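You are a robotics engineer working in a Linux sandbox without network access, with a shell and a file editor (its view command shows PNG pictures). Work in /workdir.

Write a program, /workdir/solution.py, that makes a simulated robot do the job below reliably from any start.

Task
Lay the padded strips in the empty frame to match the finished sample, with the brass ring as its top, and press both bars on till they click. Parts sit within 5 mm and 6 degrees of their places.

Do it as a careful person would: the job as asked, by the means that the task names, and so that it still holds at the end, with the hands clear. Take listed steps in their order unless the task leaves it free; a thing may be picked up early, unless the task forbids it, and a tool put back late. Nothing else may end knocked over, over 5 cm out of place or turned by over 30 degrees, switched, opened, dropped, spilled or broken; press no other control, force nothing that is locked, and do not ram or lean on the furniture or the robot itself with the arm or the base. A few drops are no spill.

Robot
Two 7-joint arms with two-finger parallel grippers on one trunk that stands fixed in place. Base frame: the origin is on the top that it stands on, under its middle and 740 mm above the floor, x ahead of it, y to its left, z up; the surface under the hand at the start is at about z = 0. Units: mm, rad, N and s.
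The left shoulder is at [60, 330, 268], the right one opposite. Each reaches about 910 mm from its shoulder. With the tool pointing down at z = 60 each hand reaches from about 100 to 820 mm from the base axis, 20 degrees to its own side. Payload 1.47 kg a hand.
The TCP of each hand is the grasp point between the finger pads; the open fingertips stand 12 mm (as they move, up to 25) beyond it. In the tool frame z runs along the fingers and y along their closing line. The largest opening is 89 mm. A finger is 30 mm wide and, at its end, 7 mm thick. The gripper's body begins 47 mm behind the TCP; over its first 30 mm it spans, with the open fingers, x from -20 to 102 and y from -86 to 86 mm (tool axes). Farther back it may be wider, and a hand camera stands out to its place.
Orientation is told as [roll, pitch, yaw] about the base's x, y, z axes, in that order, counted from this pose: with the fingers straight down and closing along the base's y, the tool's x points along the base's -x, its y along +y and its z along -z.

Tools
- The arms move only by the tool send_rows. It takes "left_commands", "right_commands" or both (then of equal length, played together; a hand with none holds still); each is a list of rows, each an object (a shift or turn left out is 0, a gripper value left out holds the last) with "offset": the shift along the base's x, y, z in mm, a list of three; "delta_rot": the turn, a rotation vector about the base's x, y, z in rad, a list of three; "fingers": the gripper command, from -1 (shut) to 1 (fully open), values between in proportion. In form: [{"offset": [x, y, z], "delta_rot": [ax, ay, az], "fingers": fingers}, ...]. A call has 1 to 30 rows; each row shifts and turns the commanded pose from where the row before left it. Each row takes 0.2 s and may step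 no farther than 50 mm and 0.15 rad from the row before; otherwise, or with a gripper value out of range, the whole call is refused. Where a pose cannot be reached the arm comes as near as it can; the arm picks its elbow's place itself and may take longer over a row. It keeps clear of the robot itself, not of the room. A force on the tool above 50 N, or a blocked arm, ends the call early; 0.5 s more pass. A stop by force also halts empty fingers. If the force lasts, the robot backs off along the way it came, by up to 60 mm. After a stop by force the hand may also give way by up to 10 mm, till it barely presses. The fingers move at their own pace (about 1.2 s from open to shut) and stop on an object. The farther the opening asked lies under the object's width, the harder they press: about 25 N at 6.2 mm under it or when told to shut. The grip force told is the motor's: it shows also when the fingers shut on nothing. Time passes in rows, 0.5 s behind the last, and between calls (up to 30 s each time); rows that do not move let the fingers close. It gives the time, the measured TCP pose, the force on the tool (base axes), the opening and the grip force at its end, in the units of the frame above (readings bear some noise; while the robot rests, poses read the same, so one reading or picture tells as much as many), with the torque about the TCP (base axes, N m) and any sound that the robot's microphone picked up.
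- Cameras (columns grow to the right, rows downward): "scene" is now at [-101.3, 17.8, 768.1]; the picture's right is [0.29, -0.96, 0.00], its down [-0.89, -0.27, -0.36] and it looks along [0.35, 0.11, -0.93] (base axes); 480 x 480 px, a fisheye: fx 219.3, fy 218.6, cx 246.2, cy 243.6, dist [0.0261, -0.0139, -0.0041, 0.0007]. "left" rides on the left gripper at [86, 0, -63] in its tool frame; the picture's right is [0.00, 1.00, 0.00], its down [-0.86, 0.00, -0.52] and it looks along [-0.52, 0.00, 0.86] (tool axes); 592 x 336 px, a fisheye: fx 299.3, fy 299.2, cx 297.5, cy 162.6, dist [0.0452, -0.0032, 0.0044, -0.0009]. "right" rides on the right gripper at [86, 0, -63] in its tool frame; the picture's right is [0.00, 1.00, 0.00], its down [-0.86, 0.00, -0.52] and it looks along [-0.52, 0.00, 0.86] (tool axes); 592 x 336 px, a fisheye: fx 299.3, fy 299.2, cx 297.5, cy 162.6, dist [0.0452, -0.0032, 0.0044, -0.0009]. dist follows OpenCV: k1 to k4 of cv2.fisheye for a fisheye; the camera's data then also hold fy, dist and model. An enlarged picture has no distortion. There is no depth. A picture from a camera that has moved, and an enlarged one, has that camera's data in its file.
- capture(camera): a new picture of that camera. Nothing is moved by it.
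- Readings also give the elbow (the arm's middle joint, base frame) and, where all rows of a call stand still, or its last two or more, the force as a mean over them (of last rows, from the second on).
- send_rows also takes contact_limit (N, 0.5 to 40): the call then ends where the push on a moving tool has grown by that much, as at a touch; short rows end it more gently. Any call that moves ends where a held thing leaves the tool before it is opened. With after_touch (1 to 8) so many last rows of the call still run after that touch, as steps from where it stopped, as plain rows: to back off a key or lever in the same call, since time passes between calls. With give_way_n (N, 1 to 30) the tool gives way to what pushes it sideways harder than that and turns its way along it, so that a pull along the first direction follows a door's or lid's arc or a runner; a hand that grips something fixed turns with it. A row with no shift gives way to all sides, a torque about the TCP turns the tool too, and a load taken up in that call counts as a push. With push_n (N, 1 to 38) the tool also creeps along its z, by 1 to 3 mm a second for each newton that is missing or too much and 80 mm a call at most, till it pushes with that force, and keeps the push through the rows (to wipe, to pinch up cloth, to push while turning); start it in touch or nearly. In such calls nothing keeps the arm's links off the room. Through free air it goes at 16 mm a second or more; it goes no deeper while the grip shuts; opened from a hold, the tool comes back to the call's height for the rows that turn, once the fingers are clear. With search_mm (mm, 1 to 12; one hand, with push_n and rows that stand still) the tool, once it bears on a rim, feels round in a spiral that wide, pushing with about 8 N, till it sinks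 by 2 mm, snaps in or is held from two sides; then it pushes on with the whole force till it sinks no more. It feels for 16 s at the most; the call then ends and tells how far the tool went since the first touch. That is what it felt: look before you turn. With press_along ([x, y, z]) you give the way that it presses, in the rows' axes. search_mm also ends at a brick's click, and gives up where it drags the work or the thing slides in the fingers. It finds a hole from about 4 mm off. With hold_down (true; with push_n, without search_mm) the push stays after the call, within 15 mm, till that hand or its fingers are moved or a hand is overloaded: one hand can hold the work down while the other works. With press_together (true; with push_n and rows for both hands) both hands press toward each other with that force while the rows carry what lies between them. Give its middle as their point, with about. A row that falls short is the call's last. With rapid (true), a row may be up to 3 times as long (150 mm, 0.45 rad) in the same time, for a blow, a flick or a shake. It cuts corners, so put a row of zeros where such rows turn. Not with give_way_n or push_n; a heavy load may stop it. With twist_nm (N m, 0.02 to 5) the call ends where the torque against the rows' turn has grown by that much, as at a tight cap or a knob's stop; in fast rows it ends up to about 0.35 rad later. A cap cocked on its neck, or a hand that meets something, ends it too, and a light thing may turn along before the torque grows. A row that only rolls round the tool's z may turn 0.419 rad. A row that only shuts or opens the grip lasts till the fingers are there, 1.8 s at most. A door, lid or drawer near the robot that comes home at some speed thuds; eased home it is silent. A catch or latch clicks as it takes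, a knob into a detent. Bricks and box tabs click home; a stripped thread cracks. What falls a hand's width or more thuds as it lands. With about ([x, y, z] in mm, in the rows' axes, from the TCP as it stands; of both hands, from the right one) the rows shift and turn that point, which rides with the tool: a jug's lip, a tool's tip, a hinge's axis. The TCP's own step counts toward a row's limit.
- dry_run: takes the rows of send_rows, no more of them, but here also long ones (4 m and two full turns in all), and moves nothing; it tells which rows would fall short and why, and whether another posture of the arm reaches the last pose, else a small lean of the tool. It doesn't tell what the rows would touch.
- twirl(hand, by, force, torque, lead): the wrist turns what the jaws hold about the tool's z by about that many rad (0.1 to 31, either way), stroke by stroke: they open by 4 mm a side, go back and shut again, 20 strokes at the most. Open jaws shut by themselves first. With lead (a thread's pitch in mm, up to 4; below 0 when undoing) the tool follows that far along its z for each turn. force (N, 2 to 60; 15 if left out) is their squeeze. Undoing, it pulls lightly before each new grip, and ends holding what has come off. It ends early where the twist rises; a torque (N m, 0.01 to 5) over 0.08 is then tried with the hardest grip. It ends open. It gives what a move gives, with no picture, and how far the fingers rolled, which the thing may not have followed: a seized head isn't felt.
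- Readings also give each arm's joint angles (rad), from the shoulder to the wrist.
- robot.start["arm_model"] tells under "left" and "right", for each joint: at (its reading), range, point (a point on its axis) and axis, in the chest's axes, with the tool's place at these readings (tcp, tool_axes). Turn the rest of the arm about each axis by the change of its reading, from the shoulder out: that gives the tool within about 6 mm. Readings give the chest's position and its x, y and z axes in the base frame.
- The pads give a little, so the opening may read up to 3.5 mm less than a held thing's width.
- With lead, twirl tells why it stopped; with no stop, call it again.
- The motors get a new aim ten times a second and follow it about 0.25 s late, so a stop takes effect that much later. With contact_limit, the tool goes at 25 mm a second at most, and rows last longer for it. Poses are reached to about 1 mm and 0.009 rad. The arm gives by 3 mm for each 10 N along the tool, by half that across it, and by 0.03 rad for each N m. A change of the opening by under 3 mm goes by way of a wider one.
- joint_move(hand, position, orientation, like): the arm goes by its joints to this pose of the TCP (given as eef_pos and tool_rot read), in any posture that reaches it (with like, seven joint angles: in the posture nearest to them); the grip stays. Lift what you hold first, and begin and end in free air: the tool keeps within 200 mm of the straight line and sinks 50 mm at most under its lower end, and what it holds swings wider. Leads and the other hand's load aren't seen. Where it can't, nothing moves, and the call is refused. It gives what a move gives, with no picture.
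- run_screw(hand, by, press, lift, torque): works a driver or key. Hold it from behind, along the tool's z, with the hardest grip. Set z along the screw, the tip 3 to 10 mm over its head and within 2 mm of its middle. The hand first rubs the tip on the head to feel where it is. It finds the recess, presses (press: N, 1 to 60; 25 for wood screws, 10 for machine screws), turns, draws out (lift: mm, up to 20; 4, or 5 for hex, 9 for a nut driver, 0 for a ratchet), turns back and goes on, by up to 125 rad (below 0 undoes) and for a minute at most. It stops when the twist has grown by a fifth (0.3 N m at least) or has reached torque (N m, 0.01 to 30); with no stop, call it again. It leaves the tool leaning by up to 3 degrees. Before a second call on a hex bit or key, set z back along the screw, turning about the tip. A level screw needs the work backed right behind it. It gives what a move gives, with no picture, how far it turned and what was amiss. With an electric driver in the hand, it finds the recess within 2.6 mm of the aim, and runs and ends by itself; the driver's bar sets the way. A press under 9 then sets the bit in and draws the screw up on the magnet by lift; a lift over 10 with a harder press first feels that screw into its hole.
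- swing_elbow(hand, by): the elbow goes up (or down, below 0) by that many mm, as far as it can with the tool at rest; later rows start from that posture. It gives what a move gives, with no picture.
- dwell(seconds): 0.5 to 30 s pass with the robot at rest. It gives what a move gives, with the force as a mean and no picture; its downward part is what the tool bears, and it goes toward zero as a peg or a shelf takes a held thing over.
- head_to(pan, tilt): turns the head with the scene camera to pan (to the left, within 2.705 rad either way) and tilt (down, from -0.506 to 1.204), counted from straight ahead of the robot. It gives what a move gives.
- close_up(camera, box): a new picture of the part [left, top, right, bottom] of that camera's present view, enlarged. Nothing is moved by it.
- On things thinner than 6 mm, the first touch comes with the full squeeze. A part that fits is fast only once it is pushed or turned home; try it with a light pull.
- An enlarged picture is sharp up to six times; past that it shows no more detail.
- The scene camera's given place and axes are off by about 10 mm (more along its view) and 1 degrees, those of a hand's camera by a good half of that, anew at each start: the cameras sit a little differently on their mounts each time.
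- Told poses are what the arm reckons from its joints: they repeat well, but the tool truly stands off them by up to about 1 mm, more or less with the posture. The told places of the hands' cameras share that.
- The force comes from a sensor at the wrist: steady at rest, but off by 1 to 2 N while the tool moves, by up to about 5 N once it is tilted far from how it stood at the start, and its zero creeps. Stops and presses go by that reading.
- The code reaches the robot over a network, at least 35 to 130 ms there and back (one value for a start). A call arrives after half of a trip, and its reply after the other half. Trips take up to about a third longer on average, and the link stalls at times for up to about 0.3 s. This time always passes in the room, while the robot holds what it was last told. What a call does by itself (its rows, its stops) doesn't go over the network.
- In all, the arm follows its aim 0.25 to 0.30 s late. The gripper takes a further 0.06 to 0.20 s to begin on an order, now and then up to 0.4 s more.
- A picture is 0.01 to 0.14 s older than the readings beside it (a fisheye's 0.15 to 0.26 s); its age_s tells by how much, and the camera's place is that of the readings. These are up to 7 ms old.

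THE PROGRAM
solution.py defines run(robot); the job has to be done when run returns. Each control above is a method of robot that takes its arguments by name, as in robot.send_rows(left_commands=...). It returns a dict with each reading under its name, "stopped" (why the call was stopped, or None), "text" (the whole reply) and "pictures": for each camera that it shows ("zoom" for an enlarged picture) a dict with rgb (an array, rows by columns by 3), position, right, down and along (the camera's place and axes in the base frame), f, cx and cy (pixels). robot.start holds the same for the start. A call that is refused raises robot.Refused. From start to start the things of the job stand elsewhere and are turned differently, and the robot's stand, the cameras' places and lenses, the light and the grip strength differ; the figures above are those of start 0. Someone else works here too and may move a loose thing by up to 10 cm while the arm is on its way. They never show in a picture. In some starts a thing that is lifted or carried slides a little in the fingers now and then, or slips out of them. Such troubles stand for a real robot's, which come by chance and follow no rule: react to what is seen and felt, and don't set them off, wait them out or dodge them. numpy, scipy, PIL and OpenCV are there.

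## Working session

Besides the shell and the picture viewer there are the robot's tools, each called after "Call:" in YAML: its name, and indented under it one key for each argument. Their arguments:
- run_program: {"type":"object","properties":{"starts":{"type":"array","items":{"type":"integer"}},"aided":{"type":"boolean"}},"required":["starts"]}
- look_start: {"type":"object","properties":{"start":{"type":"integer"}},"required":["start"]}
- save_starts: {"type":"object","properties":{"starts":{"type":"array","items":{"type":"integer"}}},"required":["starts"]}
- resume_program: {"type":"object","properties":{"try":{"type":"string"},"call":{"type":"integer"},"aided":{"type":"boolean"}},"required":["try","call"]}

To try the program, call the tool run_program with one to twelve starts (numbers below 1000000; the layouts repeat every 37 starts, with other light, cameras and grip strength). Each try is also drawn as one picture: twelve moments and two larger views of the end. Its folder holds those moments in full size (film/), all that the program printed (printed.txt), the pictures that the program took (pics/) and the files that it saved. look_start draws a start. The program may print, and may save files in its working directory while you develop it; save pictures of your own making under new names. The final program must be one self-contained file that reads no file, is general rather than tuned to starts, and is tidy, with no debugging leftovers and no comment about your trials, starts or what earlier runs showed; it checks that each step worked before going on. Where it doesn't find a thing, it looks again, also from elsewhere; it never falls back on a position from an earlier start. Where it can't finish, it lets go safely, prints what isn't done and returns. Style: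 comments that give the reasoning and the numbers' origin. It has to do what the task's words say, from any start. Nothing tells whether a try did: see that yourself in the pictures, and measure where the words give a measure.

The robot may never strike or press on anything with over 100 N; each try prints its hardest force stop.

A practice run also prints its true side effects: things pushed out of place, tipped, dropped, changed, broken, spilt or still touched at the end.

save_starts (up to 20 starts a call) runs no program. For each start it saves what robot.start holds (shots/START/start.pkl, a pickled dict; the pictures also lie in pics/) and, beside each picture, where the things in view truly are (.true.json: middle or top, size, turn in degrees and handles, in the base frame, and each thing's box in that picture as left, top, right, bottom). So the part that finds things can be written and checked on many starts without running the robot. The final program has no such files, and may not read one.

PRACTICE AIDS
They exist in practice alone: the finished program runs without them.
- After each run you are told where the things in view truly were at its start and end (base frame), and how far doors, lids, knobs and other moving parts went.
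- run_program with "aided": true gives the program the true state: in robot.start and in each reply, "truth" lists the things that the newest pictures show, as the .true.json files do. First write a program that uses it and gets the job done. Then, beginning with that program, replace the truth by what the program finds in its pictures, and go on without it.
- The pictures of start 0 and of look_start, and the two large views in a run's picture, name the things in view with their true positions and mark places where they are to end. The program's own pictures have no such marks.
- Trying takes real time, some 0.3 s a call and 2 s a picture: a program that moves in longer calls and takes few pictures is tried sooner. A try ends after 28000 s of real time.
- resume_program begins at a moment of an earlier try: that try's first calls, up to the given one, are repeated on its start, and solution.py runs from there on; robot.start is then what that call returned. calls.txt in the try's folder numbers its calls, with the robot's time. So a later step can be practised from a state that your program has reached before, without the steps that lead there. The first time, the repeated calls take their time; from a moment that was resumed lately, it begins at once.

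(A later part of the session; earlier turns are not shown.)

```bash
cd /workdir && sed -n 480,1031p src/e_job.py
```

```text
        """Grips the part and lifts it clear, unless it lies close enough to its place to be pushed."""
        whole = self.measure(part)
        grasp = self.best_grasp(part)
        # With an end hidden it could be the other strip of its colour: it's put out in the open.
        arm, grasp.direct = grasp.arm, grasp.direct and whole
        self.approach(grasp, part)
        if self.nearly_home(part):
            if not part.is_bar:
                self.push_home(arm, part)
            self.press_home(arm, part, arm.clicks)
            return
        if not arm.feel(grasp.tool):
            part.failed.append(grasp)
            raise Trouble(f"the fingers didn't get down beside {part}")
        arm.settle(grasp.tool, 0.6)
        arm.grip(0)
        note("grip", arm.hand, arm.pose, want=grasp.tool.p, width=arm.opening, direct=grasp.direct)
        # The opening reads about 0.2 mm under the size, so it tells a strip's width from its height.
        gripped, part.not_up = arm.opening, None
        if abs(gripped + 0.2 - grasp.width) > (1.0 if grasp.width < 21 else 2.0):
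            part.misgrips += 1
            if part.misgrips < 2 or gripped < STEM - 2:
                if HIGH - 1.2 < gripped < WIDE + 0.8:
                    part.not_up = np.abs(part.pose.R[2]).argmax()
                arm.grip(grasp.width + 12)
                raise Trouble(f"the fingers shut to {gripped:.1f} mm on {part}")
            # It lies aslant, then. On bare table it will come to lie on one of its faces.
            grasp.width, grasp.slid, grasp.direct = gripped, True, False
        part.misgrips = 0
        # The pads have put it midway between them.
        held = arm.pose.inv() @ grasp.tool @ grasp.held
        grasp.held = Pose(held.p * (1, 0, 1), grasp.held.R)
        arm.load = load_of(part, grasp.held)
        self.holding = grasp
        lowest = (arm.pose(arm.load[:, :3])[:, 2] - arm.load[:, 3]).min()
        arm.move(arm.aim.shifted(Z * 12), arm.aim.shifted(Z * max(20, CLUTTER + 18 - lowest)), step=15)
        self.still_held(grasp, part)

    def draw_out(self, part):
        """Draws a part toward where it can be gripped, by whichever way is the freest."""
        def crowding(way):
            """How many cells that it would cross aren't bare, and whether it's to be had there."""
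            swept = np.any([self.chart.within(Pose.flat(*(part.pose.p + share * way), part.pose.yaw),
                                              part.half, 4) for share in (0.3, 0.6, 1)], 0)
            try:
                self.best_grasp(part, part.pose.shifted(way))
            except Cornered:
                return 1e3 + taken[swept].sum()
            return taken[swept].sum()

        taken = self.occupied(part) | self.chart.seen & (self.chart.like["wood"] < 0.5)
        taken &= ~self.chart.within(Pose.flat(*part.pose.p, part.pose.yaw), part.half, 8)
        for way in sorted((60 * turn(Z, a) @ X for a in np.arange(0, 2 * np.pi, np.pi / 6)), key=crowding):
            if self.drag(part, way):
                return
        raise Trouble(f"not even a fingertip gets at {part}")

    def drag(self, part, way):
        """Slides a part by its top with the shut fingertips, which can lean any way for it."""
        up = np.abs(part.pose.R[2]).argmax()
        reach = (up != 0) * max(0, part.half[0] - 12)
        leans = [turn(Y, a) for a in (0, 0.3, -0.3, 0.6, -0.6, 0.85, -0.85)] + [
            turn(X, a) for a in (0.3, -0.3, 0.6, -0.6)]
        corners = box_points((-15, -7, fingertip(0)), (15, 7, fingertip(0)))
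        tools, costs = [], []
        for end, yaw, lean in itertools.product((0, 1, -1), np.arange(0, 2 * np.pi, np.pi / 8), leans):
            tips = corners @ (turn(Z, yaw) @ lean @ DOWN).T
            lowest = tips[tips[:, 2] < tips[:, 2].min() + 0.1].mean(0)
            tools.append(Pose(part.pose(X * end * reach) + Z * part.half[up] - lowest,
                              turn(Z, yaw) @ lean @ DOWN))
            costs.append(10 * np.arccos(lean[2, 2]) + 3 * abs(end))
        ranked = []
        for arm in self.arms:
            poses = [tool.shifted(by) for by in (0, Z * 40, way, way + Z * 40) for tool in tools]
            gaps = arm.feasible(poses, 0)[1].reshape(4, -1).min(0)
            ranked += [(costs[i] - min(gaps[i], 25), i, arm) for i in np.flatnonzero(gaps > 0)]
        if not ranked:
            return False
        _, i, arm = min(ranked, key=lambda r: r[0])
        tool = lifted(tools[i], arm.tip_error)
        note("drag", arm.hand, tool, way=way, cost=_)
        arm.grip(0)
        arm.travel(tool.shifted(Z * 40))
        arm.feel(tool.shifted(Z * -8), 2.5, step=3)
        peek(arm, part)
        # Five rows that stand still let the push build up first.
        arm.move(*[arm.aim] * 5, arm.aim.shifted(way), step=3, push_n=5.0, press_along=[0, 0, -1])
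        peek(arm, part)
        arm.move(arm.aim.shifted(Z * 50), opening=32)
        part.pose = part.pose.shifted(way)
        return True

    def occupied(self, part):
        """The chart's cells that the frame, the other loose parts, furniture or robot stand on."""
        chart = self.chart
        taken = chart.within(self.frame, np.array([OUTER, RING + 15]), 10) | (chart.points[..., 0] < 60)
        for other in self.left_over():
            if other.pose and other is not part:
                taken |= chart.within(Pose.flat(*other.pose.p, other.pose.yaw), other.half, 5)
        for pose, low, high in self.furniture:
            taken |= box_distance(pose.inv()(chart.points), low, high) < 0
        for arm in self.arms:
            taken |= np.linalg.norm((chart.points - arm.shoulder)[..., :2], axis=-1) < 66
        return taken

    def approach(self, grasp, part):
        """To 45 mm short of the grasp, with 6 mm of room at each finger."""
        arm, above = grasp.arm, lifted(grasp.tool, 45)
        try:
            if np.abs(arm.postures([above])[0][0] - arm.q).max() > 0.5:
                arm.travel(above)
            arm.move(above, opening=grasp.width + 12)
        except Trouble:
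            part.failed.append(grasp)
            raise
        if abs(arm.opening - grasp.width - 12) > 2:
            arm.grip(grasp.width + 12)

    def let_go(self, part, pose):
        self.holding.arm.load, self.holding, part.pose = NO_LOAD, None, pose

    def still_held(self, grasp, part):
        if grasp.arm.opening < grasp.width - 5:
            raise Trouble(f"{part} slipped out of the fingers")

    def in_hand(self, grasp, part, view):
        """Measures how the held part sits: between the pads it can only slide and pitch."""
        tool, best = grasp.arm.pose, (0, grasp.held)
        # Its edges can't be told against another part of its colour.
        view = copy.copy(view)
        view.clear = view.clear.copy()
        for other in self.parts:
            if other is not part and other.pose and kind(other) == kind(part):
                pose = self.frame @ other.slot if other.done else other.pose
                view.block_box(pose, -other.half - 3, other.half + 3)
        for along in sorted(np.arange(-198, 199, 9), key=abs):
            guess = grasp.held @ Pose(X * along)
            if abs(guess.p[0]) < part.half[0] + 10 and best[0] < 0.55:
                # Most often it sits as it was taken, so that is believed more readily.
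                for belief, depth, pitch in ((1.0, 0.3, 0.004), (0.8, 2.5, 0.08)):
                    fit = fit_part([view], part, tool @ guess, (5, 0.5, depth, 0.002, pitch, 0.005),
                                   (5, 2.5, 1))
                    # The end under the camera tells the place well; the far one only roughly.
                    near, far = fit.ends[::1 if guess.R[0, 0] > 0 else -1]
                    sure = (fit.score * (near if near >= 0 else far / 2) * belief
                            * (0.8 if along else 1))
                    best = max(best, (sure, tool.inv() @ fit.pose), key=lambda b: b[0])
        note("in hand", grasp.held, best[1], sure=best[0])
        dump("hand", [view], part, tool @ grasp.held, tool=tool)
        return best

    def set_down(self, grasp, part):
        """Puts the part on bare table where it can be taken better, tipping it toward upright."""
        arm, now = grasp.arm, grasp.arm.pose @ grasp.held
        up = np.abs(part.pose.R[2]).argmax()
        y = grasp.held.R[1].round()
        z = np.eye(3)[up] * np.sign(part.pose.R[2, up])
        level = np.array([np.cross(y, z), y, z])
        # Rolled about x, the face that looks along +y or -y comes up.
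        way = 0 if upright(part.pose) or grasp.slid else level[1, 2] or 1
        bare = self.chart.like["wood"] > 0.5
        bare = cv2.morphologyEx(bare.astype(np.uint8), cv2.MORPH_CLOSE, self.chart.disc(3)) > 0
        bare &= ~self.occupied(part)
        room = cv2.distanceTransform(np.pad(bare, 1).astype(np.uint8), cv2.DIST_L2, 5)[1:-1, 1:-1]
        room *= Chart.CELL
        balls = np.vstack([hand_balls(grasp.width + 8), arm.load])
        places = self.chart.points[::12, ::12][room[::12, ::12] > 30] * (1, 1, 0)
        spots = []
        for yaw in np.arange(0, 2 * np.pi, np.pi / 8):
            rest = part.resting(0, 0, turn(Z, yaw) @ turn(X, way * TIPPED) @ level, 0)
            centres = (rest @ grasp.held.inv())(balls[:, :3])
            low = centres[:, 2] - balls[:, 3] < CLUTTER
            cells = (places[:, None] + centres[low] - self.chart.points[0, 0])[..., 1::-1] / Chart.CELL
            spare = (sample(room, cells) - balls[low, 3]).min(1)
            spots += [(np.linalg.norm(p - now.p) / 200 + np.linalg.norm(p - self.frame.p) / 100
                       - min(s, 40) / 15, rest.shifted(p), yaw)
                      for p, s in zip(places, spare) if s > 14]
        spots = sorted(spots, key=lambda s: s[0])[:900]
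        tools = [s[1] @ grasp.held.inv() for s in spots]
        q, gaps = arm.feasible(tools + [t.shifted(Z * 60) for t in tools], grasp.width + 8)
        gaps = gaps.reshape(2, -1).min(0)
        order = sorted(np.flatnonzero(gaps > 12), key=lambda i: spots[i][0] + np.abs(q[i] - arm.q).max())
        if not order:
            raise Trouble(f"there is no room to put {part} down")

        def outcome(i):
            rest, yaw = spots[i][1:]
            return part.resting(*rest.p[:2], turn(Z, yaw) @ turn(X, way * np.pi / 2) @ level, 0)

        def handy(i):
            try:
                return self.best_grasp(part, outcome(i)).direct
            except Trouble:
                return False

        placers = [a for a in self.arms if self.way_in(a, part, Pose(Z * 28, DOWN))]
        likely = [i for i in order if any(270 < np.hypot(*(spots[i][1].p - a.shoulder)[:2]) < 660
                                          for a in placers)]
        i = next((i for i in likely[:12] if handy(i)), order[0])
        tool = tools[i]
        note("set down", spots[i][1], tool, way=way)
        try:
            arm.travel(tool.shifted(Z * 60))
            self.still_held(grasp, part)
            if grasp.slid:
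                # Its lower end touches first; 8 N turn it level between the pads.
                arm.feel(tool.shifted(Z * -8), 8.0)
            else:
                arm.move(tool.shifted(Z * 28))
                arm.feel(tool.shifted(Z * -6), 2.0)
                if arm.pose.p[2] > tool.p[2] + 12:
                    grasp.slid = True
                    raise Trouble(f"{part} met something above the table")
        except Trouble:
            self.chart.like["wood"][self.chart.within(Pose(spots[i][1].p), np.array([60, 60]))] = 0
            raise
        note("down", arm.pose, want=tool.p, force=arm.force)
        # It is let go while it bears on the table: falling even 1 mm would swing a tipped one
        # back over its edge. Then it leans on the lower finger, which is drawn out level.
        arm.grip(grasp.width + 5)
        self.let_go(part, outcome(i))
        peek(arm, part)
        out = lifted(arm.aim, 12)
        if way:
            out.p[2] = arm.aim.p[2] + 2
        arm.move(out, step=3)
        peek(arm, part)
        arm.move(lifted(out, 15), lifted(out, 15).shifted(Z * 50))

    # ------------------------------------------------------------------------ laying

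    def over_frame(self, grasp, part):
        """Carries the part over the frame and measures both; gives the pose that lays it."""
        arm = grasp.arm
        for _ in range(3):
            way = self.way_in(arm, part, grasp.held)
            if way is None:
                break
            arm.travel(way[0])
            self.still_held(grasp, part)
            view, hover = arm.look(), arm.aim
            held = self.check_hold(grasp, part, view)
            if held is None:
                part.doubts += 1
                grasp.slid, grasp.direct = True, False
                raise Trouble(f"{part} doesn't sit in the fingers as it was taken")
            grasp.held, arm.load = held, load_of(part, held)
            # Held near its end, the hand's own small turns would swing the other end too far.
            if abs(held.p[0]) > 0.7 * part.half[0] + 2:
                break
            view.block_box(hover @ held, -part.half - 2, part.half + 2)
            if self.check_frame(arm, view):
                note("frame", self.frame)
                return max(self.slot_tools(part, held), key=lambda t: t.R[:, 1] @ way[1].R[:, 1])
        grasp.direct = False
        raise Trouble(f"{part} can't be laid as it is held, or the frame isn't where it was")

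    def check_hold(self, grasp, part, view):
        """How the part sits in the hand, or None. A slide is believed once two views show it."""
        arm, hover, pale = grasp.arm, grasp.arm.aim, part.colour in CHECKS
        asides = [hover.shifted(hover.R @ by) for by in
                  ((110, 0, 0), (0, 150, 0), (0, -150, 0), (70, 0, 0), (0, 0, -80))]
        poses = [p for p, gap in zip(asides, arm.feasible(asides, arm.opening)[1]) if gap > 5]
        # Pale cloth in the hand's shadow hardly shows against the felt, so it isn't tried there.
        poses = [None] * (not pale) + poses
        # One that has pitched between the pads still fits a level hold by about 0.55.
        need = 0.3 if pale else max(0.3, 0.62 - 0.1 * part.doubts)
        seen, best = [grasp.held], (need, None)
        for k, pose in enumerate(poses):
            if pose:
                arm.move(pose)
                view = arm.look()
            self.still_held(grasp, part)
            sure, held = self.in_hand(grasp, part, view)
            if sure > 0.3:
                if any(abs(held.p[0] - other.p[0]) < 3 for other in seen):
                    best = max(best, (sure, held), key=lambda b: b[0])
                seen.append(held)
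            if best[1] and best[0] > (0.6 if pale else 0.75) - 0.05 * k:
                break
        return best[1]

    def room_for_tips(self, grasp, tool):
        """How far over the pose tool the fingertips stay just above the strips that lie there."""
        reach = fingertip(grasp.width) + grasp.arm.tip_error
        tips = tool([(x, s * (grasp.width / 2 + 3.5), reach) for x in (-15, 15) for s in (1, -1)])
        over_strips = any(box_distance((self.frame @ p.slot).inv()(tips)[:, :2], -p.half[:2],
                                       p.half[:2]).min() < 2 for p in self.parts if p.done)
        return (TOP + 1.0 - tips[:, 2].min()) * over_strips

    def free_sides(self, part):
        """The ways along and across a strip's place in which nothing has been laid yet."""
        away, axis = self.frame.R @ self.lay @ (-1, 1, 0), self.frame.R @ part.slot.R[:, 0]
        return axis * (axis @ away), away - axis * (axis @ away)

    def lay_strip(self, grasp, part):
        arm = grasp.arm
        home = self.over_frame(grasp, part)
        rise = max(1.2, self.room_for_tips(grasp, home))
        along, across = self.free_sides(part)
        against_rail = (self.frame.R @ part.slot.p) @ across > INNER - WIDE
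        # After a misfit it starts farther off, to sweep home whatever stuck out into its place;
        # but over a rail with pegs there is no more room than 4.5 mm.
        aside = ASIDE * (1, 2.5, 4.5)[part.misfits % 3]
        by_along, by_across = (min(aside, 4.5) * way if against_rail and abs(way @ self.frame.R[:, 1]) > 0.5
                               else aside * way for way in (along, across))
        note("lay", home, rise=rise, tight=against_rail, aside=aside)
        start = home.shifted(by_along + by_across)
        arm.move(start.shifted(Z * 60), start.shifted(Z * (HIGH + 8)))
        part.misfits += 1
        if against_rail:
            # The gap is hardly wider than the strip. The rail is lower than the strips, so this
            # one is first slid against them over it; then its leading end is dipped, to meet
            # the end rail while the other end still clears the one opposite.
            step = RAIL - FLOOR
            high = self.lower(grasp, part, start.shifted(Z * step), max(rise - step, 2.5))
            level = home.shifted(by_along - OVERRUN * across + Z * (step + high))
            arm.move(level, step=2)
            arm.settle(level)
            note("level", arm.pose, want=level.p, force=arm.force)
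            middle = Pose((self.frame @ part.slot).p)
            dipped = middle @ Pose(R=turn(np.cross(along, Z), DIP / part.half[0])) @ middle.inv() @ home
            # It no longer presses on its neighbours, or it would drag the frame along by them.
            end = dipped.shifted(Z * max(DIP + high - 0.5, self.room_for_tips(grasp, dipped))
                                 - 2 * OVERRUN * along)
            lag = (arm.aim.p - arm.pose.p) * (1, 1, 0)
            end = end.shifted(Z * self.lower(grasp, part, end.shifted(by_along + lag), 0))
        else:
            end = home.shifted(Z * self.lower(grasp, part, start, rise) - OVERRUN * (along + across))
        arm.move(end, step=2)
        arm.settle(end)
        note("end", arm.pose, want=end.p, force=arm.force, turn=rotvec(end.R @ arm.pose.R.T))
        self.still_held(grasp, part)
        arm.grip(grasp.width + 7)
        self.let_go(part, self.frame @ part.slot)
        self.press_home(arm, part, arm.clicks)

    @staticmethod
    def lower(grasp, part, floor, height):
        """Lowers the held part to that height over the pose floor; gives the height it's left at."""
        arm = grasp.arm
        if arm.feel(floor.shifted(Z * height), 3.0):
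            return height
        met = arm.pose.p[2] - floor.p[2]
        note("lower", arm.pose, met=met, force=arm.force)
        # Rails and strips stand 8 to 18 mm over the felt. A touch much lower than that only
        # means that the part hangs low in the fingers; a higher one, that it hangs aslant.
        if met > HIGH + 1:
            grasp.slid, grasp.direct = True, False
        if met > 4.5:
            raise Trouble(f"{part} met something {met:.1f} mm too high")
        return max(height, met + 1)

    def nearly_home(self, part):
        """Whether the part lies flat in its place, or a strip so near that a finger can't go between."""
        off = (self.frame @ part.slot).inv() @ part.pose
        if not upright(off) or abs(off.p[2]) > 3:
            return False
        if part.is_bar:
            return np.abs(off.p).max() < 3 and abs(np.sin(off.yaw)) < 0.04
        along, across = np.array(self.free_sides(part)) @ (part.pose.p - self.frame(part.slot.p))
        skew = np.sin(2 * off.yaw) / 2 if part.size[0] == part.size[1] else np.sin(off.yaw)
        return -3 < along < part.half[0] and -3 < across < 25 and abs(skew) < 0.35

    def push_home(self, arm, part):
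        """Pushes a strip into its place with the shut fingers, from the side and then the end."""
        along, across = self.free_sides(part)
        tool = max(self.slot_tools(part, Pose(Z * (fingertip(0) + HIGH / 2 - DEPTH), DOWN)),
                   key=lambda t: t.R[:, 1] @ arm.pose.R[:, 1]).shifted(Z * arm.tip_error)
        corners = part.pose(box_points(-part.half, part.half)) - self.frame(part.slot.p)
        # The shut fingertips measure 14 by 30 mm.
        for way, half, finger, abreast in ((across, part.half[1], 7, corners.mean(0) @ along),
                                           (along, part.half[0], 15, 0)):
            out = (corners @ way).max() - half
            if out > 1.5:
                end = tool.shifted(along * abreast + way * (half + finger - OVERRUN))
                start = end.shifted(way * (out + 4))
                note("push", start, out=out)
                arm.travel(lifted(start, 40))
                arm.grip(0)
                if not arm.feel(start, 3.0):
                    raise Trouble(f"the fingers didn't get down beside {part}")
                arm.move(end, step=3)
                arm.settle(end)
                peek(arm, part)
                arm.move(end.shifted(way * 2), lifted(end.shifted(way * 2), 40))

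    def press(self, arm, point, newtons):
        """Presses on a point with the shut fingertips; gives how much higher it felt it."""
        touch = Pose(point + Z * (fingertip(0) + arm.tip_error), straight_down(arm.pose))
        above = lifted(touch, 14)
        if np.linalg.norm((arm.pose.p - touch.p)[:2]) > 2 or arm.opening > 2:
            arm.move(Pose((*arm.aim.p[:2], max(above.p[2], arm.aim.p[2] + 9)), arm.aim.R), above)
            arm.grip(0)
        arm.feel(lifted(touch, -3 - 0.4 * newtons), newtons, step=2.0)
        note("press", newtons, high=arm.pose.p[2] - touch.p[2], force=arm.force)
        return arm.pose.p[2] - touch.p[2]

    def press_home(self, arm, part, clicks):
        """Presses on a part that lies in its place, and calls it done if it lies as it should."""
        place = self.frame @ part.slot
        if part.is_bar:
            # Free of the fingers, it centres itself on the pegs as it is pressed.
            for along, newtons in ((0, 10.0), (PEG_ALONG, 25.0), (-PEG_ALONG, 25.0), (0, 25.0)):
                proud = self.press(arm, place((along, 0, BAR[2] / 2 - SNAP)), newtons)
                # Still on top of a peg, it isn't forced.
                if abs(proud) > PEG - 3 or (arm.clicks > clicks and abs(proud) < 2):
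                    break
            if arm.clicks == clicks:
                print(f"no click was heard from {part}")
        else:
            # A light touch tells whether it lies on the felt; a firm one frees it if it's wedged.
            proud = self.press(arm, place(Z * HIGH / 2), 3.0)
            if proud > 1.5:
                proud = self.press(arm, place(Z * HIGH / 2), 12.0)
        part.done = abs(proud) < 2
        arm.move(arm.aim.shifted(Z * 8), arm.aim.shifted(Z * 55), opening=32)
        if not part.done:
            raise Trouble(f"{part} doesn't lie flat in its place: its top is off by {proud:.1f} mm")
        part.pose = place

    def fit_bar(self, grasp, part):
        arm, clicks = grasp.arm, grasp.arm.clicks
        home = self.over_frame(grasp, part)
        middle = self.frame @ part.slot
        arm.move(home.shifted(Z * 50), home.shifted(Z * (PEG + 5)))
        # The pegs' chamfers catch it from 1.3 mm off. If it comes down on their tops instead,
        # it is tried that much to each side and turned each way, as along, across and yaw.
        for by in [(0, 0, 0), *(s * np.diag([1.4, 1.1, 0.014])[i] for i in (1, 0, 2) for s in (1, -1)),
                   *box_points((-1.6, -1.3, 0), (1.6, 1.3, 0))[::2]]:
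            above = (slid(middle, by) @ middle.inv() @ home).shifted(Z * (PEG + 2.5))
            arm.move(arm.aim.shifted(Z * (above.p[2] - arm.aim.p[2])), above)
            arm.settle(above)
            arm.feel(arm.aim.shifted(Z * -PEG), 8.0, step=1.5)
            note("on pegs", np.array(by), high=arm.pose.p[2] - home.p[2], force=arm.force)
            self.still_held(grasp, part)
            if arm.pose.p[2] - home.p[2] < PEG - 3:
                break
        else:
            raise Trouble(f"{part} doesn't find the pegs")
        arm.grip(grasp.width + 10)
        self.let_go(part, middle)
        self.press_home(arm, part, clicks)

    # ------------------------------------------------------------------------ the whole

    def prepare(self):
        """Reads the sample, finds the frame and the parts, and fits the cameras to them."""
        if not self.furniture:
            # Nothing is known of the room yet, but straight up from the start the way is free.
            for arm in self.arms:
                arm.joint_move(PARKED)
        self.read_the_sample()
        self.survey()
        if not self.spot_frame(self.chart):
            raise Trouble("the frame can't be found")
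        first = self.frame
        for arm in sorted(self.arms, key=lambda a: -np.linalg.norm(a.shoulder - self.frame.p)):
            self.calibrate(arm)
            note("calibrated", arm.hand, self.frame, mount=arm.mount * (1, 1, 1, 100, 100, 100), tip=arm.tip_error)
        # The frame, now known well, shows how far the scene camera's told place is off,
        # provided that it still stands where that camera first saw it.
        self.survey()
        seen = self.chart.find_frame()
        if seen and np.linalg.norm(first.p - seen[0].p) < 6 and np.linalg.norm(self.frame.p - first.p) < 40:
            off = self.frame.p - seen[0].p
            self.scene_mount[:3] += off @ self.chart.views[0].told.R
            self.sample = self.sample.shifted(off)
        else:
            self.spot_frame(self.chart)
        self.resurvey()
        self.ready = True
        save(self, "prep")

    def step(self):
        """The next thing to do, from what is known now."""
        grasp = self.holding
        if not self.ready:
            self.prepare()
        elif grasp is None:
            part = self.left_over()[0]
            try:
                self.take(part)
            except Cornered as why:
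                print(why)
                self.draw_out(part)
        elif not grasp.direct or grasp.tries == 2:
            # After two failures in one hold, the hold itself is in doubt.
            grasp.slid |= grasp.tries == 2
            self.set_down(grasp, grasp.part)
        else:
            grasp.tries += 1
            (self.fit_bar if grasp.part.is_bar else self.lay_strip)(grasp, grasp.part)

    def left_over(self):
        return [part for part in self.parts if not part.done]

    def recover(self):
        """After trouble: a lost part is written off, and the hands go up out of the clutter."""
        grasp = self.holding
        if grasp:
            # Fingers that have lost their part need a moment to shut.
            grasp.arm.call("dwell", seconds=0.5)
            if grasp.arm.opening < grasp.width - 5:
                fell_at = grasp.arm.pose @ grasp.held
                self.let_go(grasp.part, Pose.flat(*fell_at.p[:2], 13, fell_at.yaw))
                grasp.part.fell = True
        for arm in self.arms:
            if arm.pose.p[2] < 95:
                arm.move(arm.aim.shifted(Z * (100 - arm.aim.p[2])), step=15, contact_limit=20)
            if not self.ready:
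                # The scene camera is needed next.
                arm.park()

    def attempt(self, action):
        """Tells whether the action went through; if not, says why and makes the hands safe."""
        for next_action in (action, self.recover):
            try:
                next_action()
                return next_action is action
            except FAILURES as why:
                print(why)
        return False

    def work(self):
        """Steps on until all is done, or until STEPS in a row have finished no part."""
        fruitless = 0
        while (self.left_over() or not self.ready) and fruitless < STEPS:
            before = len(self.left_over())
            self.attempt(self.step)
            fruitless += 1 if self.ready else STEPS / 4
            if len(self.left_over()) < before:
                fruitless = 0
                save(self, "p%02d" % (18 - len(self.left_over())))
                note("saved", 18 - len(self.left_over()), real=time.time() - T0)

    def release_here(self):
        """Lowers what is held onto whatever lies under it and lets go."""
        grasp, arm = self.holding, self.holding.arm
        arm.feel(Pose((*arm.aim.p[:2], 20), arm.aim.R), 3.0)
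        arm.grip(grasp.width + 12)
        self.let_go(grasp.part, None)
        self.recover()

    def leave(self):
        """Puts down what is still held and takes both hands away."""
        if self.holding:
            self.attempt(lambda: self.set_down(self.holding, self.holding.part))
        if self.holding:
            self.attempt(self.release_here)
        for arm in self.arms:
            self.attempt(arm.park)
```

```bash
cd /workdir && cat src/b_arm.py
```

```text
# ---------------------------------------------------------------------------- the arms

# Straight up, an arm is out of the other's way and hides little from the scene camera.
PARKED = np.array([0.8, -0.1, 0.0, 0.6, 0.0, 0.5, 0.0])

# The links as chains of balls, read off pictures of the arm standing straight up:
# the joint that carries it, from, to (from the shoulder, y toward the other arm) and radius.
LINKS = [(1, (0, 0, 0), (0, 10, 0), 55), (2, (0, 75, 0), (0, 60, 100), 52),
         (2, (0, 60, 100), (0, 0, 170), 50), (3, (0, 0, 170), (52, 0, 293), 52),
         (4, (52, -70, 293), (-25, -65, 320), 48), (4, (-25, -65, 320), (-25, -30, 430), 46),
         (4, (-25, -30, 430), (-25, 0, 500), 46), (5, (-25, 0, 500), (-25, -10, 635), 45),
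         (5, (-25, -10, 635), (-25, -50, 635), 45), (6, (-25, 0, 635), (-101, 0, 635), 45),
         (6, (-101, 0, 635), (-101, 0, 740), 42)]


def chain(a, b, radius):
    """Balls (x, y, z, radius) along a line, no farther apart than their radius."""
    count = int(np.linalg.norm(np.subtract(b, a)) / radius) + 2
    return np.linspace((*a, radius), (*b, radius), count)


# The scene camera's pole, with its foot and the bracket above that.
POLE = np.vstack([chain((0, 0, 5), (0, 0, 30), 48), chain((0, 0, 60), (0, 0, 100), 30),
                  chain((-50, 0, 102), (45, 0, 102), 26), chain((0, 0, 120), (-130, 0, 760), 22)])


NO_LOAD = np.zeros((0, 4))


def fingertip(opening):
    """How far the tips stand beyond the TCP: each finger swings on a link of 55 mm."""
    return np.sqrt(55 ** 2 - ((opening - 18) / 2) ** 2) - 30.04


def straight_down(tool):
    """The tool's axes if it pointed straight down with its fingers closing the same way."""
    return turn(Z, np.arctan2(-tool.R[0, 1], tool.R[1, 1])) @ DOWN


def hand_balls(opening):
    """The gripper with its camera as balls in the tool's axes."""
    tip, y = fingertip(opening), opening / 2
    balls = [(0, 0, -75, 35), (0, 0, -110, 40), (88, 0, -68, 18), (55, 0, -85, 20),
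             (-38, 0, -90, 20)]
    for s in (1, -1):
        balls += [(x, s * (y + 3.5), tip - 3.5, 3.5) for x in (-11.5, 0, 11.5)]
        balls += [(x, s * (y + 7), tip - 24, 7) for x in (-8, 8)]
        balls += [(0, s * (y + 14), tip - 45, 14), (0, s * (y + 26), -50, 16)]
    return np.array(balls, float)


def ball_gaps(a, b):
    """For each set of balls in a, the least gap to any ball in b."""
    apart = np.sqrt(np.maximum((a[..., :3] ** 2).sum(-1)[..., None] + (b[:, :3] ** 2).sum(-1)
                               - 2 * a[..., :3] @ b[:, :3].T, 0))
    return (apart - a[..., 3:] - b[:, 3]).min((-1, -2))


def box_gaps(balls, boxes):
    """For each set of balls, the least gap to any of the boxes (pose, low, high)."""
    gaps = [(box_distance(pose.inv()(balls[..., :3]), low, high) - balls[..., 3]).min(-1)
            for pose, low, high in boxes]
    return np.min(gaps + [np.full(balls.shape[:-2], 1e3)], 0)


class Arm:
    """One arm: what it can reach, what it would meet, and its moves."""

    def __init__(self, robot, hand, readings, furniture):
        self.robot, self.hand, self.readings, self.furniture = robot, hand, readings, furniture
        model = robot.start["arm_model"][hand]
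        chest = Pose(robot.start["chest position"], np.array(robot.start["chest axes"]).T)
        self.limits = np.array(model["range"]).T
        self.points, self.axes = chest(model["point"]), unit(np.array(model["axis"]) @ chest.R.T)
        self.tcp = chest @ Pose(model["tcp"], np.array(model["tool_axes"]).T)
        # The model is told for the start's angles; move it to where all angles are zero.
        R, p = self.links(-np.array([model["at"]]))
        self.points = np.einsum("ijk,ik->ij", R[0, :7], self.points) + p[0, :7]
        self.axes = np.einsum("ijk,ik->ij", R[0, :7], self.axes)
        self.tcp = Pose(p[0, 7], R[0, 7]) @ self.tcp
        self.shoulder = self.points[0]
        inward = (1, -np.sign(self.shoulder[1]), 1)
        chains = [chain(self.shoulder + np.multiply(a, inward),
                        self.shoulder + np.multiply(b, inward), r) for _, a, b, r in LINKS]
        self.link_balls = np.vstack(chains)
        self.link_of = np.concatenate([[link[0]] * len(c) for link, c in zip(LINKS, chains)])
        self.column = chain((*self.shoulder[:2], 45), self.shoulder, 50)
        self.foot = np.array([(*(self.shoulder * (1, 1, 0) + 50 * turn(Z, a) @ X), 14)
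                              for a in np.arange(0, 2 * np.pi, np.pi / 8)])
        self.other = None
        self.mount = np.zeros(6)      # the correction of its camera's told place
        self.tip_error = 0.0          # how much farther its tips reach than the camera says
        self.load = NO_LOAD           # what it carries, as balls in the tool's axes
        self.clicks = 0               # how many the microphone has picked up during its moves
        self.aim = self.pose          # the pose last commanded; rows count from there

    @property
    def pose(self):
        R = Rotation.from_euler("xyz", self.readings[self.hand + "_tool_rot"]).as_matrix()
        return Pose(self.readings[self.hand + "_eef_pos"], R @ DOWN)

    @property
    def q(self):
        return np.array(self.readings[self.hand + "_joint angles"])

    @property
    def opening(self):
        return float(np.clip(self.readings[self.hand + "_gripper_width"], 0, 89))

    @property
    def force(self):
        return np.array(self.readings[self.hand + "_ft_force"])

    def links(self, q):
        """How each link is turned and shifted from the zero posture, for many postures."""
        R, p = [np.tile(np.eye(3), (len(q), 1, 1))], [np.zeros((len(q), 3))]
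        for point, axis, angle in zip(self.points, self.axes, q.T):
            K, angle = np.cross(np.eye(3), axis), angle[:, None, None]
            step = np.eye(3) + np.sin(angle) * K + (1 - np.cos(angle)) * (K @ K)
            p.append(p[-1] + np.einsum("nij,nj->ni", R[-1], point - step @ point))
            R.append(R[-1] @ step)
        return np.stack(R, 1), np.stack(p, 1)

    def tool_at(self, q):
        R, p = self.links(q[None])
        return Pose(p[0, 7], R[0, 7]) @ self.tcp

    def postures(self, poses):
        """Joint angles for each pose with the elbow upright, and whether they reach it well."""
        goal_p, goal_R = np.array([t.p for t in poses]), np.array([t.R for t in poses])
        out = goal_p - 200 * goal_R[:, :, 2] - self.shoulder
        bearing = np.arctan2(out[:, 1], out[:, 0])
        yaw = np.arctan2(-goal_R[:, 0, 1], goal_R[:, 1, 1])
        q = np.tile([0, 0.3, 0, 1.8, 0, 1.0, 0], (len(poses), 1))
        q[:, 0], q[:, 6] = np.sign(self.axes[0, 2]) * np.array([bearing,
                                                                wrap(np.pi - yaw + bearing)])
        for _ in range(22):
            R, p = self.links(q)
            tcp = R[:, 7] @ self.tcp.p + p[:, 7]
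            twist = np.cross(R[:, 7] @ self.tcp.R, goal_R, axis=1).sum(2) / 2
            error = np.hstack([(goal_p - tcp) / 300, twist])
            axes = np.einsum("nijk,ik->nij", R[:, :7], self.axes)
            levers = tcp[:, None] - np.einsum("nijk,ik->nij", R[:, :7], self.points) - p[:, :7]
            Jt = np.concatenate([np.cross(axes, levers) / 300, axes], 2)
            Jt[:, 2] = 0
            step = (Jt @ np.linalg.solve(Jt.transpose(0, 2, 1) @ Jt + 1e-3 * np.eye(6),
                                         error[..., None]))[..., 0]
            q += step / np.maximum(np.abs(step).max(1, keepdims=True) / 0.4, 1)
        q[:, 6] = wrap(q[:, 6])
        # Close to a joint's end or with a straight arm, rows make the elbow swing far out.
        room = np.minimum(q - self.limits[0], self.limits[1] - q)
        return q, ((np.abs(error).max(1) < 1e-3) & (room.min(1) > 0.12) & (room[:, 6] > 0.2)
                   & (q[:, 3] > 0.62) & (np.abs(q[:, 4]) < 2))

    def balls(self, q, opening, load=None):
        """The balls of the links and those of the hand with its load, for many postures."""
        R, p = self.links(q)
        hand = np.vstack([hand_balls(opening), self.load if load is None else load])
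        links = np.einsum("nijk,ik->nij", R[:, self.link_of], self.link_balls[:, :3])
        in_hand = self.tcp(hand[:, :3]) @ R[:, 7].transpose(0, 2, 1) + p[:, 7:]
        return [np.dstack([centres, np.tile(radii, (len(q), 1))]) for centres, radii in
                ((links + p[:, self.link_of], self.link_balls[:, 3]), (in_hand, hand[:, 3]))]

    def body(self, q=None):
        links, hand = self.balls((self.q if q is None else q)[None], self.opening)
        return np.vstack([self.foot, self.column, links[0], hand[0]])

    def clearance(self, q, opening, load=None):
        """The gap to the furniture and to the robot itself, with the other arm parked."""
        links, hand = self.balls(q, opening, load)
        moving = np.concatenate([links, hand], 1)
        forearm = np.concatenate([links[:, self.link_of >= 5], hand], 1)
        # The controller keeps a hand 15 to 38 mm off the arms' columns, by how it is turned.
        # What lies between these counts as only just clear.
        column = np.minimum(ball_gaps(forearm, self.column), ball_gaps(moving, self.other.column))
        # The furniture is known from the scene camera only, to about 10 mm.
        return np.min([box_gaps(moving, self.furniture) - 10,
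                       np.maximum(column - 38, (column - 15) / 10), ball_gaps(hand, self.foot),
                       ball_gaps(moving, np.vstack([POLE, self.other.body(PARKED)])) - 8,
                       (links[..., 2] - links[..., 3]).min(1) - CLUTTER], 0)

    def feasible(self, poses, opening, load=None):
        q, reached = self.postures(poses)
        gaps = np.full(len(q), -1e3)
        if reached.any():
            gaps[reached] = self.clearance(q[reached], opening, load)
        return q, gaps

    def call(self, control, **arguments):
        try:
            reply = getattr(self.robot, control)(**arguments)
        except self.robot.Refused as why:
            raise Refusal(f"{control} was refused: {why}") from None
        self.readings.update(reply)
        self.clicks += any(line.startswith("heard") and ("snap" in line or "click" in line)
                           for line in reply["text"].splitlines())
        return reply

    def move(self, *poses, opening=None, step=30.0, **options):
        """In straight lines through the poses, step mm a row; the fingers move meanwhile."""
        rows, last = [], self.aim
        for pose in poses:
            shift, twist = pose.p - last.p, rotvec(pose.R @ last.R.T)
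            count = int(max(np.linalg.norm(shift) / step, np.linalg.norm(twist) / 0.1)) + 1
            rows += [{"offset": (shift / count).tolist(), "delta_rot": (twist / count).tolist()}
                     for _ in range(count)]
            last = pose
        if opening is not None:
            rows[0]["fingers"] = opening / 44.5 - 1
        reply = self.call("send_rows", **{self.hand + "_commands": rows}, **options)
        strayed = np.linalg.norm(self.pose.p - last.p) > 4
        self.aim = self.pose if reply["stopped"] or strayed else last
        if not options and (reply["stopped"] or strayed):
            raise Trouble(f"the {self.hand} arm fell short: {reply['stopped']}")
        return reply

    def feel(self, pose, newtons=4.0, step=4.0):
        """Slowly to the pose, stopping at a touch; tells whether it got there freely."""
        reply = self.move(pose, step=step, contact_limit=newtons)
        return not reply["stopped"] and np.linalg.norm(self.pose.p - pose.p) < 3

    def settle(self, pose, within=0.35):
        """The joints stick about a millimetre short of their aim, so it aims past by the miss."""
        rest = self.force
        for _ in range(3):
            shift, twist = pose.p - self.pose.p, rotvec(pose.R @ self.pose.R.T)
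            if (max(np.abs(shift).max(), 80 * np.abs(twist).max()) < within
                    or np.linalg.norm(self.force - rest) > 5):
                break
            self.move(Pose(self.aim.p + shift, turn(twist, 1.0) @ self.aim.R))

    def grip(self, opening):
        self.call("send_rows", **{self.hand + "_commands": [{"fingers": opening / 44.5 - 1}]})

    def passable(self, a, b, margin):
        """Whether the joints can go straight from a to b, no nearer to things than at its ends."""
        q = np.linspace(a, b, int(np.abs(b - a).max() / 0.04) + 2)
        gaps, hand = self.clearance(q, self.opening), self.balls(q, self.opening)[1]
        heights = (hand[..., 2] - hand[..., 3]).min(1)
        R, p = self.links(q)
        tcp = R[:, 7] @ self.tcp.p + p[:, 7]
        # The last two are joint_move's own bounds of 200 and 50 mm, with a margin.
        return (gaps.min() > min(margin, gaps[0], gaps[-1]) - 2
                and heights.min() > min(CLUTTER + 10, heights[0], heights[-1]) - 2
                and np.linalg.norm(tcp - np.linspace(tcp[0], tcp[-1], len(q)), axis=1).max() < 180
                and tcp[:, 2].min() > min(tcp[0, 2], tcp[-1, 2]) - 40)

    def stopovers(self, goal, many):
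        """Postures above and beside the straight way to goal, to go round by."""
        straight, nodes = np.linspace(self.q, goal, 3 if many else 5), []
        for q in straight:
            out = (self.tool_at(q).p - self.shoulder) * (1, 1, 0)
            spots = [out, 380 * unit(out)]
            if many:
                # Drawn in or swung aside, a long part has room to turn clear of the easel.
                spots += [270 * unit(out)] + [0.85 * turn(Z, a) @ out for a in (0.3, -0.3)]
            found, reached = self.postures([
                Pose.flat(*(self.shoulder + spot)[:2], z, np.pi + np.arctan2(spot[1], spot[0]))
                @ Pose(R=DOWN) for spot in spots for z in (125, 210, 360)])
            nodes += [(*posture[:6], wrist) for posture in found[reached]
                      for wrist in (straight[:, 6] if many else q[6:])]
        nodes = np.array([PARKED, *nodes])
        return nodes[self.clearance(nodes, self.opening) > 10]

    def route(self, goal, refused, many, margin):
        """The postures on the quickest free way to goal, or None; low ways are preferred."""
        if not refused and self.passable(self.q, goal, margin):
            return [goal]
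        nodes = np.vstack([self.q, goal, self.stopovers(goal, many)])
        heights = np.array([self.tool_at(n).p[2] for n in nodes])
        # Seconds at 0.8 rad/s and one for each stop; a dropped part falls less from a low way.
        cost = np.abs(nodes[:, None] - nodes).max(-1) / 0.8 + 1 + heights / 200
        for leg in refused:
            cost[np.ix_(*(np.abs(nodes - end).max(1) < 0.15 for end in leg))] = np.inf
        checked = set()
        while True:
            total, before = dijkstra(cost, indices=0, return_predecessors=True)
            if np.isinf(total[1]):
                return None
            way = [1]
            while way[0]:
                way.insert(0, before[way[0]])
            # A blocked way is most often blocked near its ends, so those legs are tried first.
            legs = list(zip(way, way[1:]))
            for leg in legs[-1:] + legs[:-1]:
                if leg not in checked and not self.passable(*nodes[list(leg)], margin):
                    cost[leg] = np.inf
                    break
                checked.add(leg)
            else:
                return list(nodes[way[1:]])

    def joint_move(self, q, pose=None):
        pose = pose or self.tool_at(q)
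        rpy = Rotation.from_matrix(pose.R @ DOWN).as_euler("xyz")
        reply = self.call("joint_move", hand=self.hand, position=pose.p.tolist(),
                          orientation=rpy.tolist(), like=q.tolist())
        self.aim = self.pose if reply["stopped"] else pose
        if reply["stopped"]:
            raise Trouble(f"the {self.hand} arm was stopped: {reply['stopped']}")

    def go(self, goal, pose=None):
        """By a free way to the posture goal; round another way where a leg is refused."""
        refused = []
        while True:
            way = (self.route(goal, refused, False, 15) or self.route(goal, refused, True, 15)
                   or self.route(goal, refused, True, 0))
            if way is None:
                raise Trouble(f"the {self.hand} arm finds no free way")
            try:
                for k, q in enumerate(way, 1):
                    self.joint_move(q, pose if k == len(way) else None)
                return
            except Refusal:
                refused.append((self.q, q))
                note("refused", self.pose, self.tool_at(q), q=self.q * 10, to=q * 10)
                if len(refused) == 3:
                    raise

    def park(self):
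        if np.abs(self.q - PARKED)[:6].max() > 0.25:
            self.go(np.append(PARKED[:6], self.q[6] / 2))

    def travel(self, pose):
        """To the pose through free air, once the other arm is out of the way."""
        self.other.park()
        q, reached = self.postures([pose])
        if not reached[0]:
            raise Trouble(f"the {self.hand} arm can't reach {pose.p.round()}")
        self.go(q[0], pose)

    def look(self):
        """A picture from the hand, without what the fingers and the robot's own body hide."""
        # A picture is up to 0.26 s old, so the arm must have stood still for that long.
        self.call("dwell", seconds=0.5)
        view = View(self.robot.capture(camera=self.hand)["pictures"][self.hand], self.mount)
        y, tip = self.opening / 2, fingertip(self.opening)
        for s, (x, thick, back) in itertools.product((1, -1), ((16, 9, -1), (16, 19, 16),
                                                               (18, 30, 36), (20, 45, 52))):
            view.block_box(self.pose, (-x, s * (y - 0.5), -45), (x, s * (y + thick), tip - back))
        body = np.vstack([POLE, self.foot, self.column, self.other.foot, self.other.column])
        view.block_balls(body[:, :3], body[:, 3])
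        return view
```

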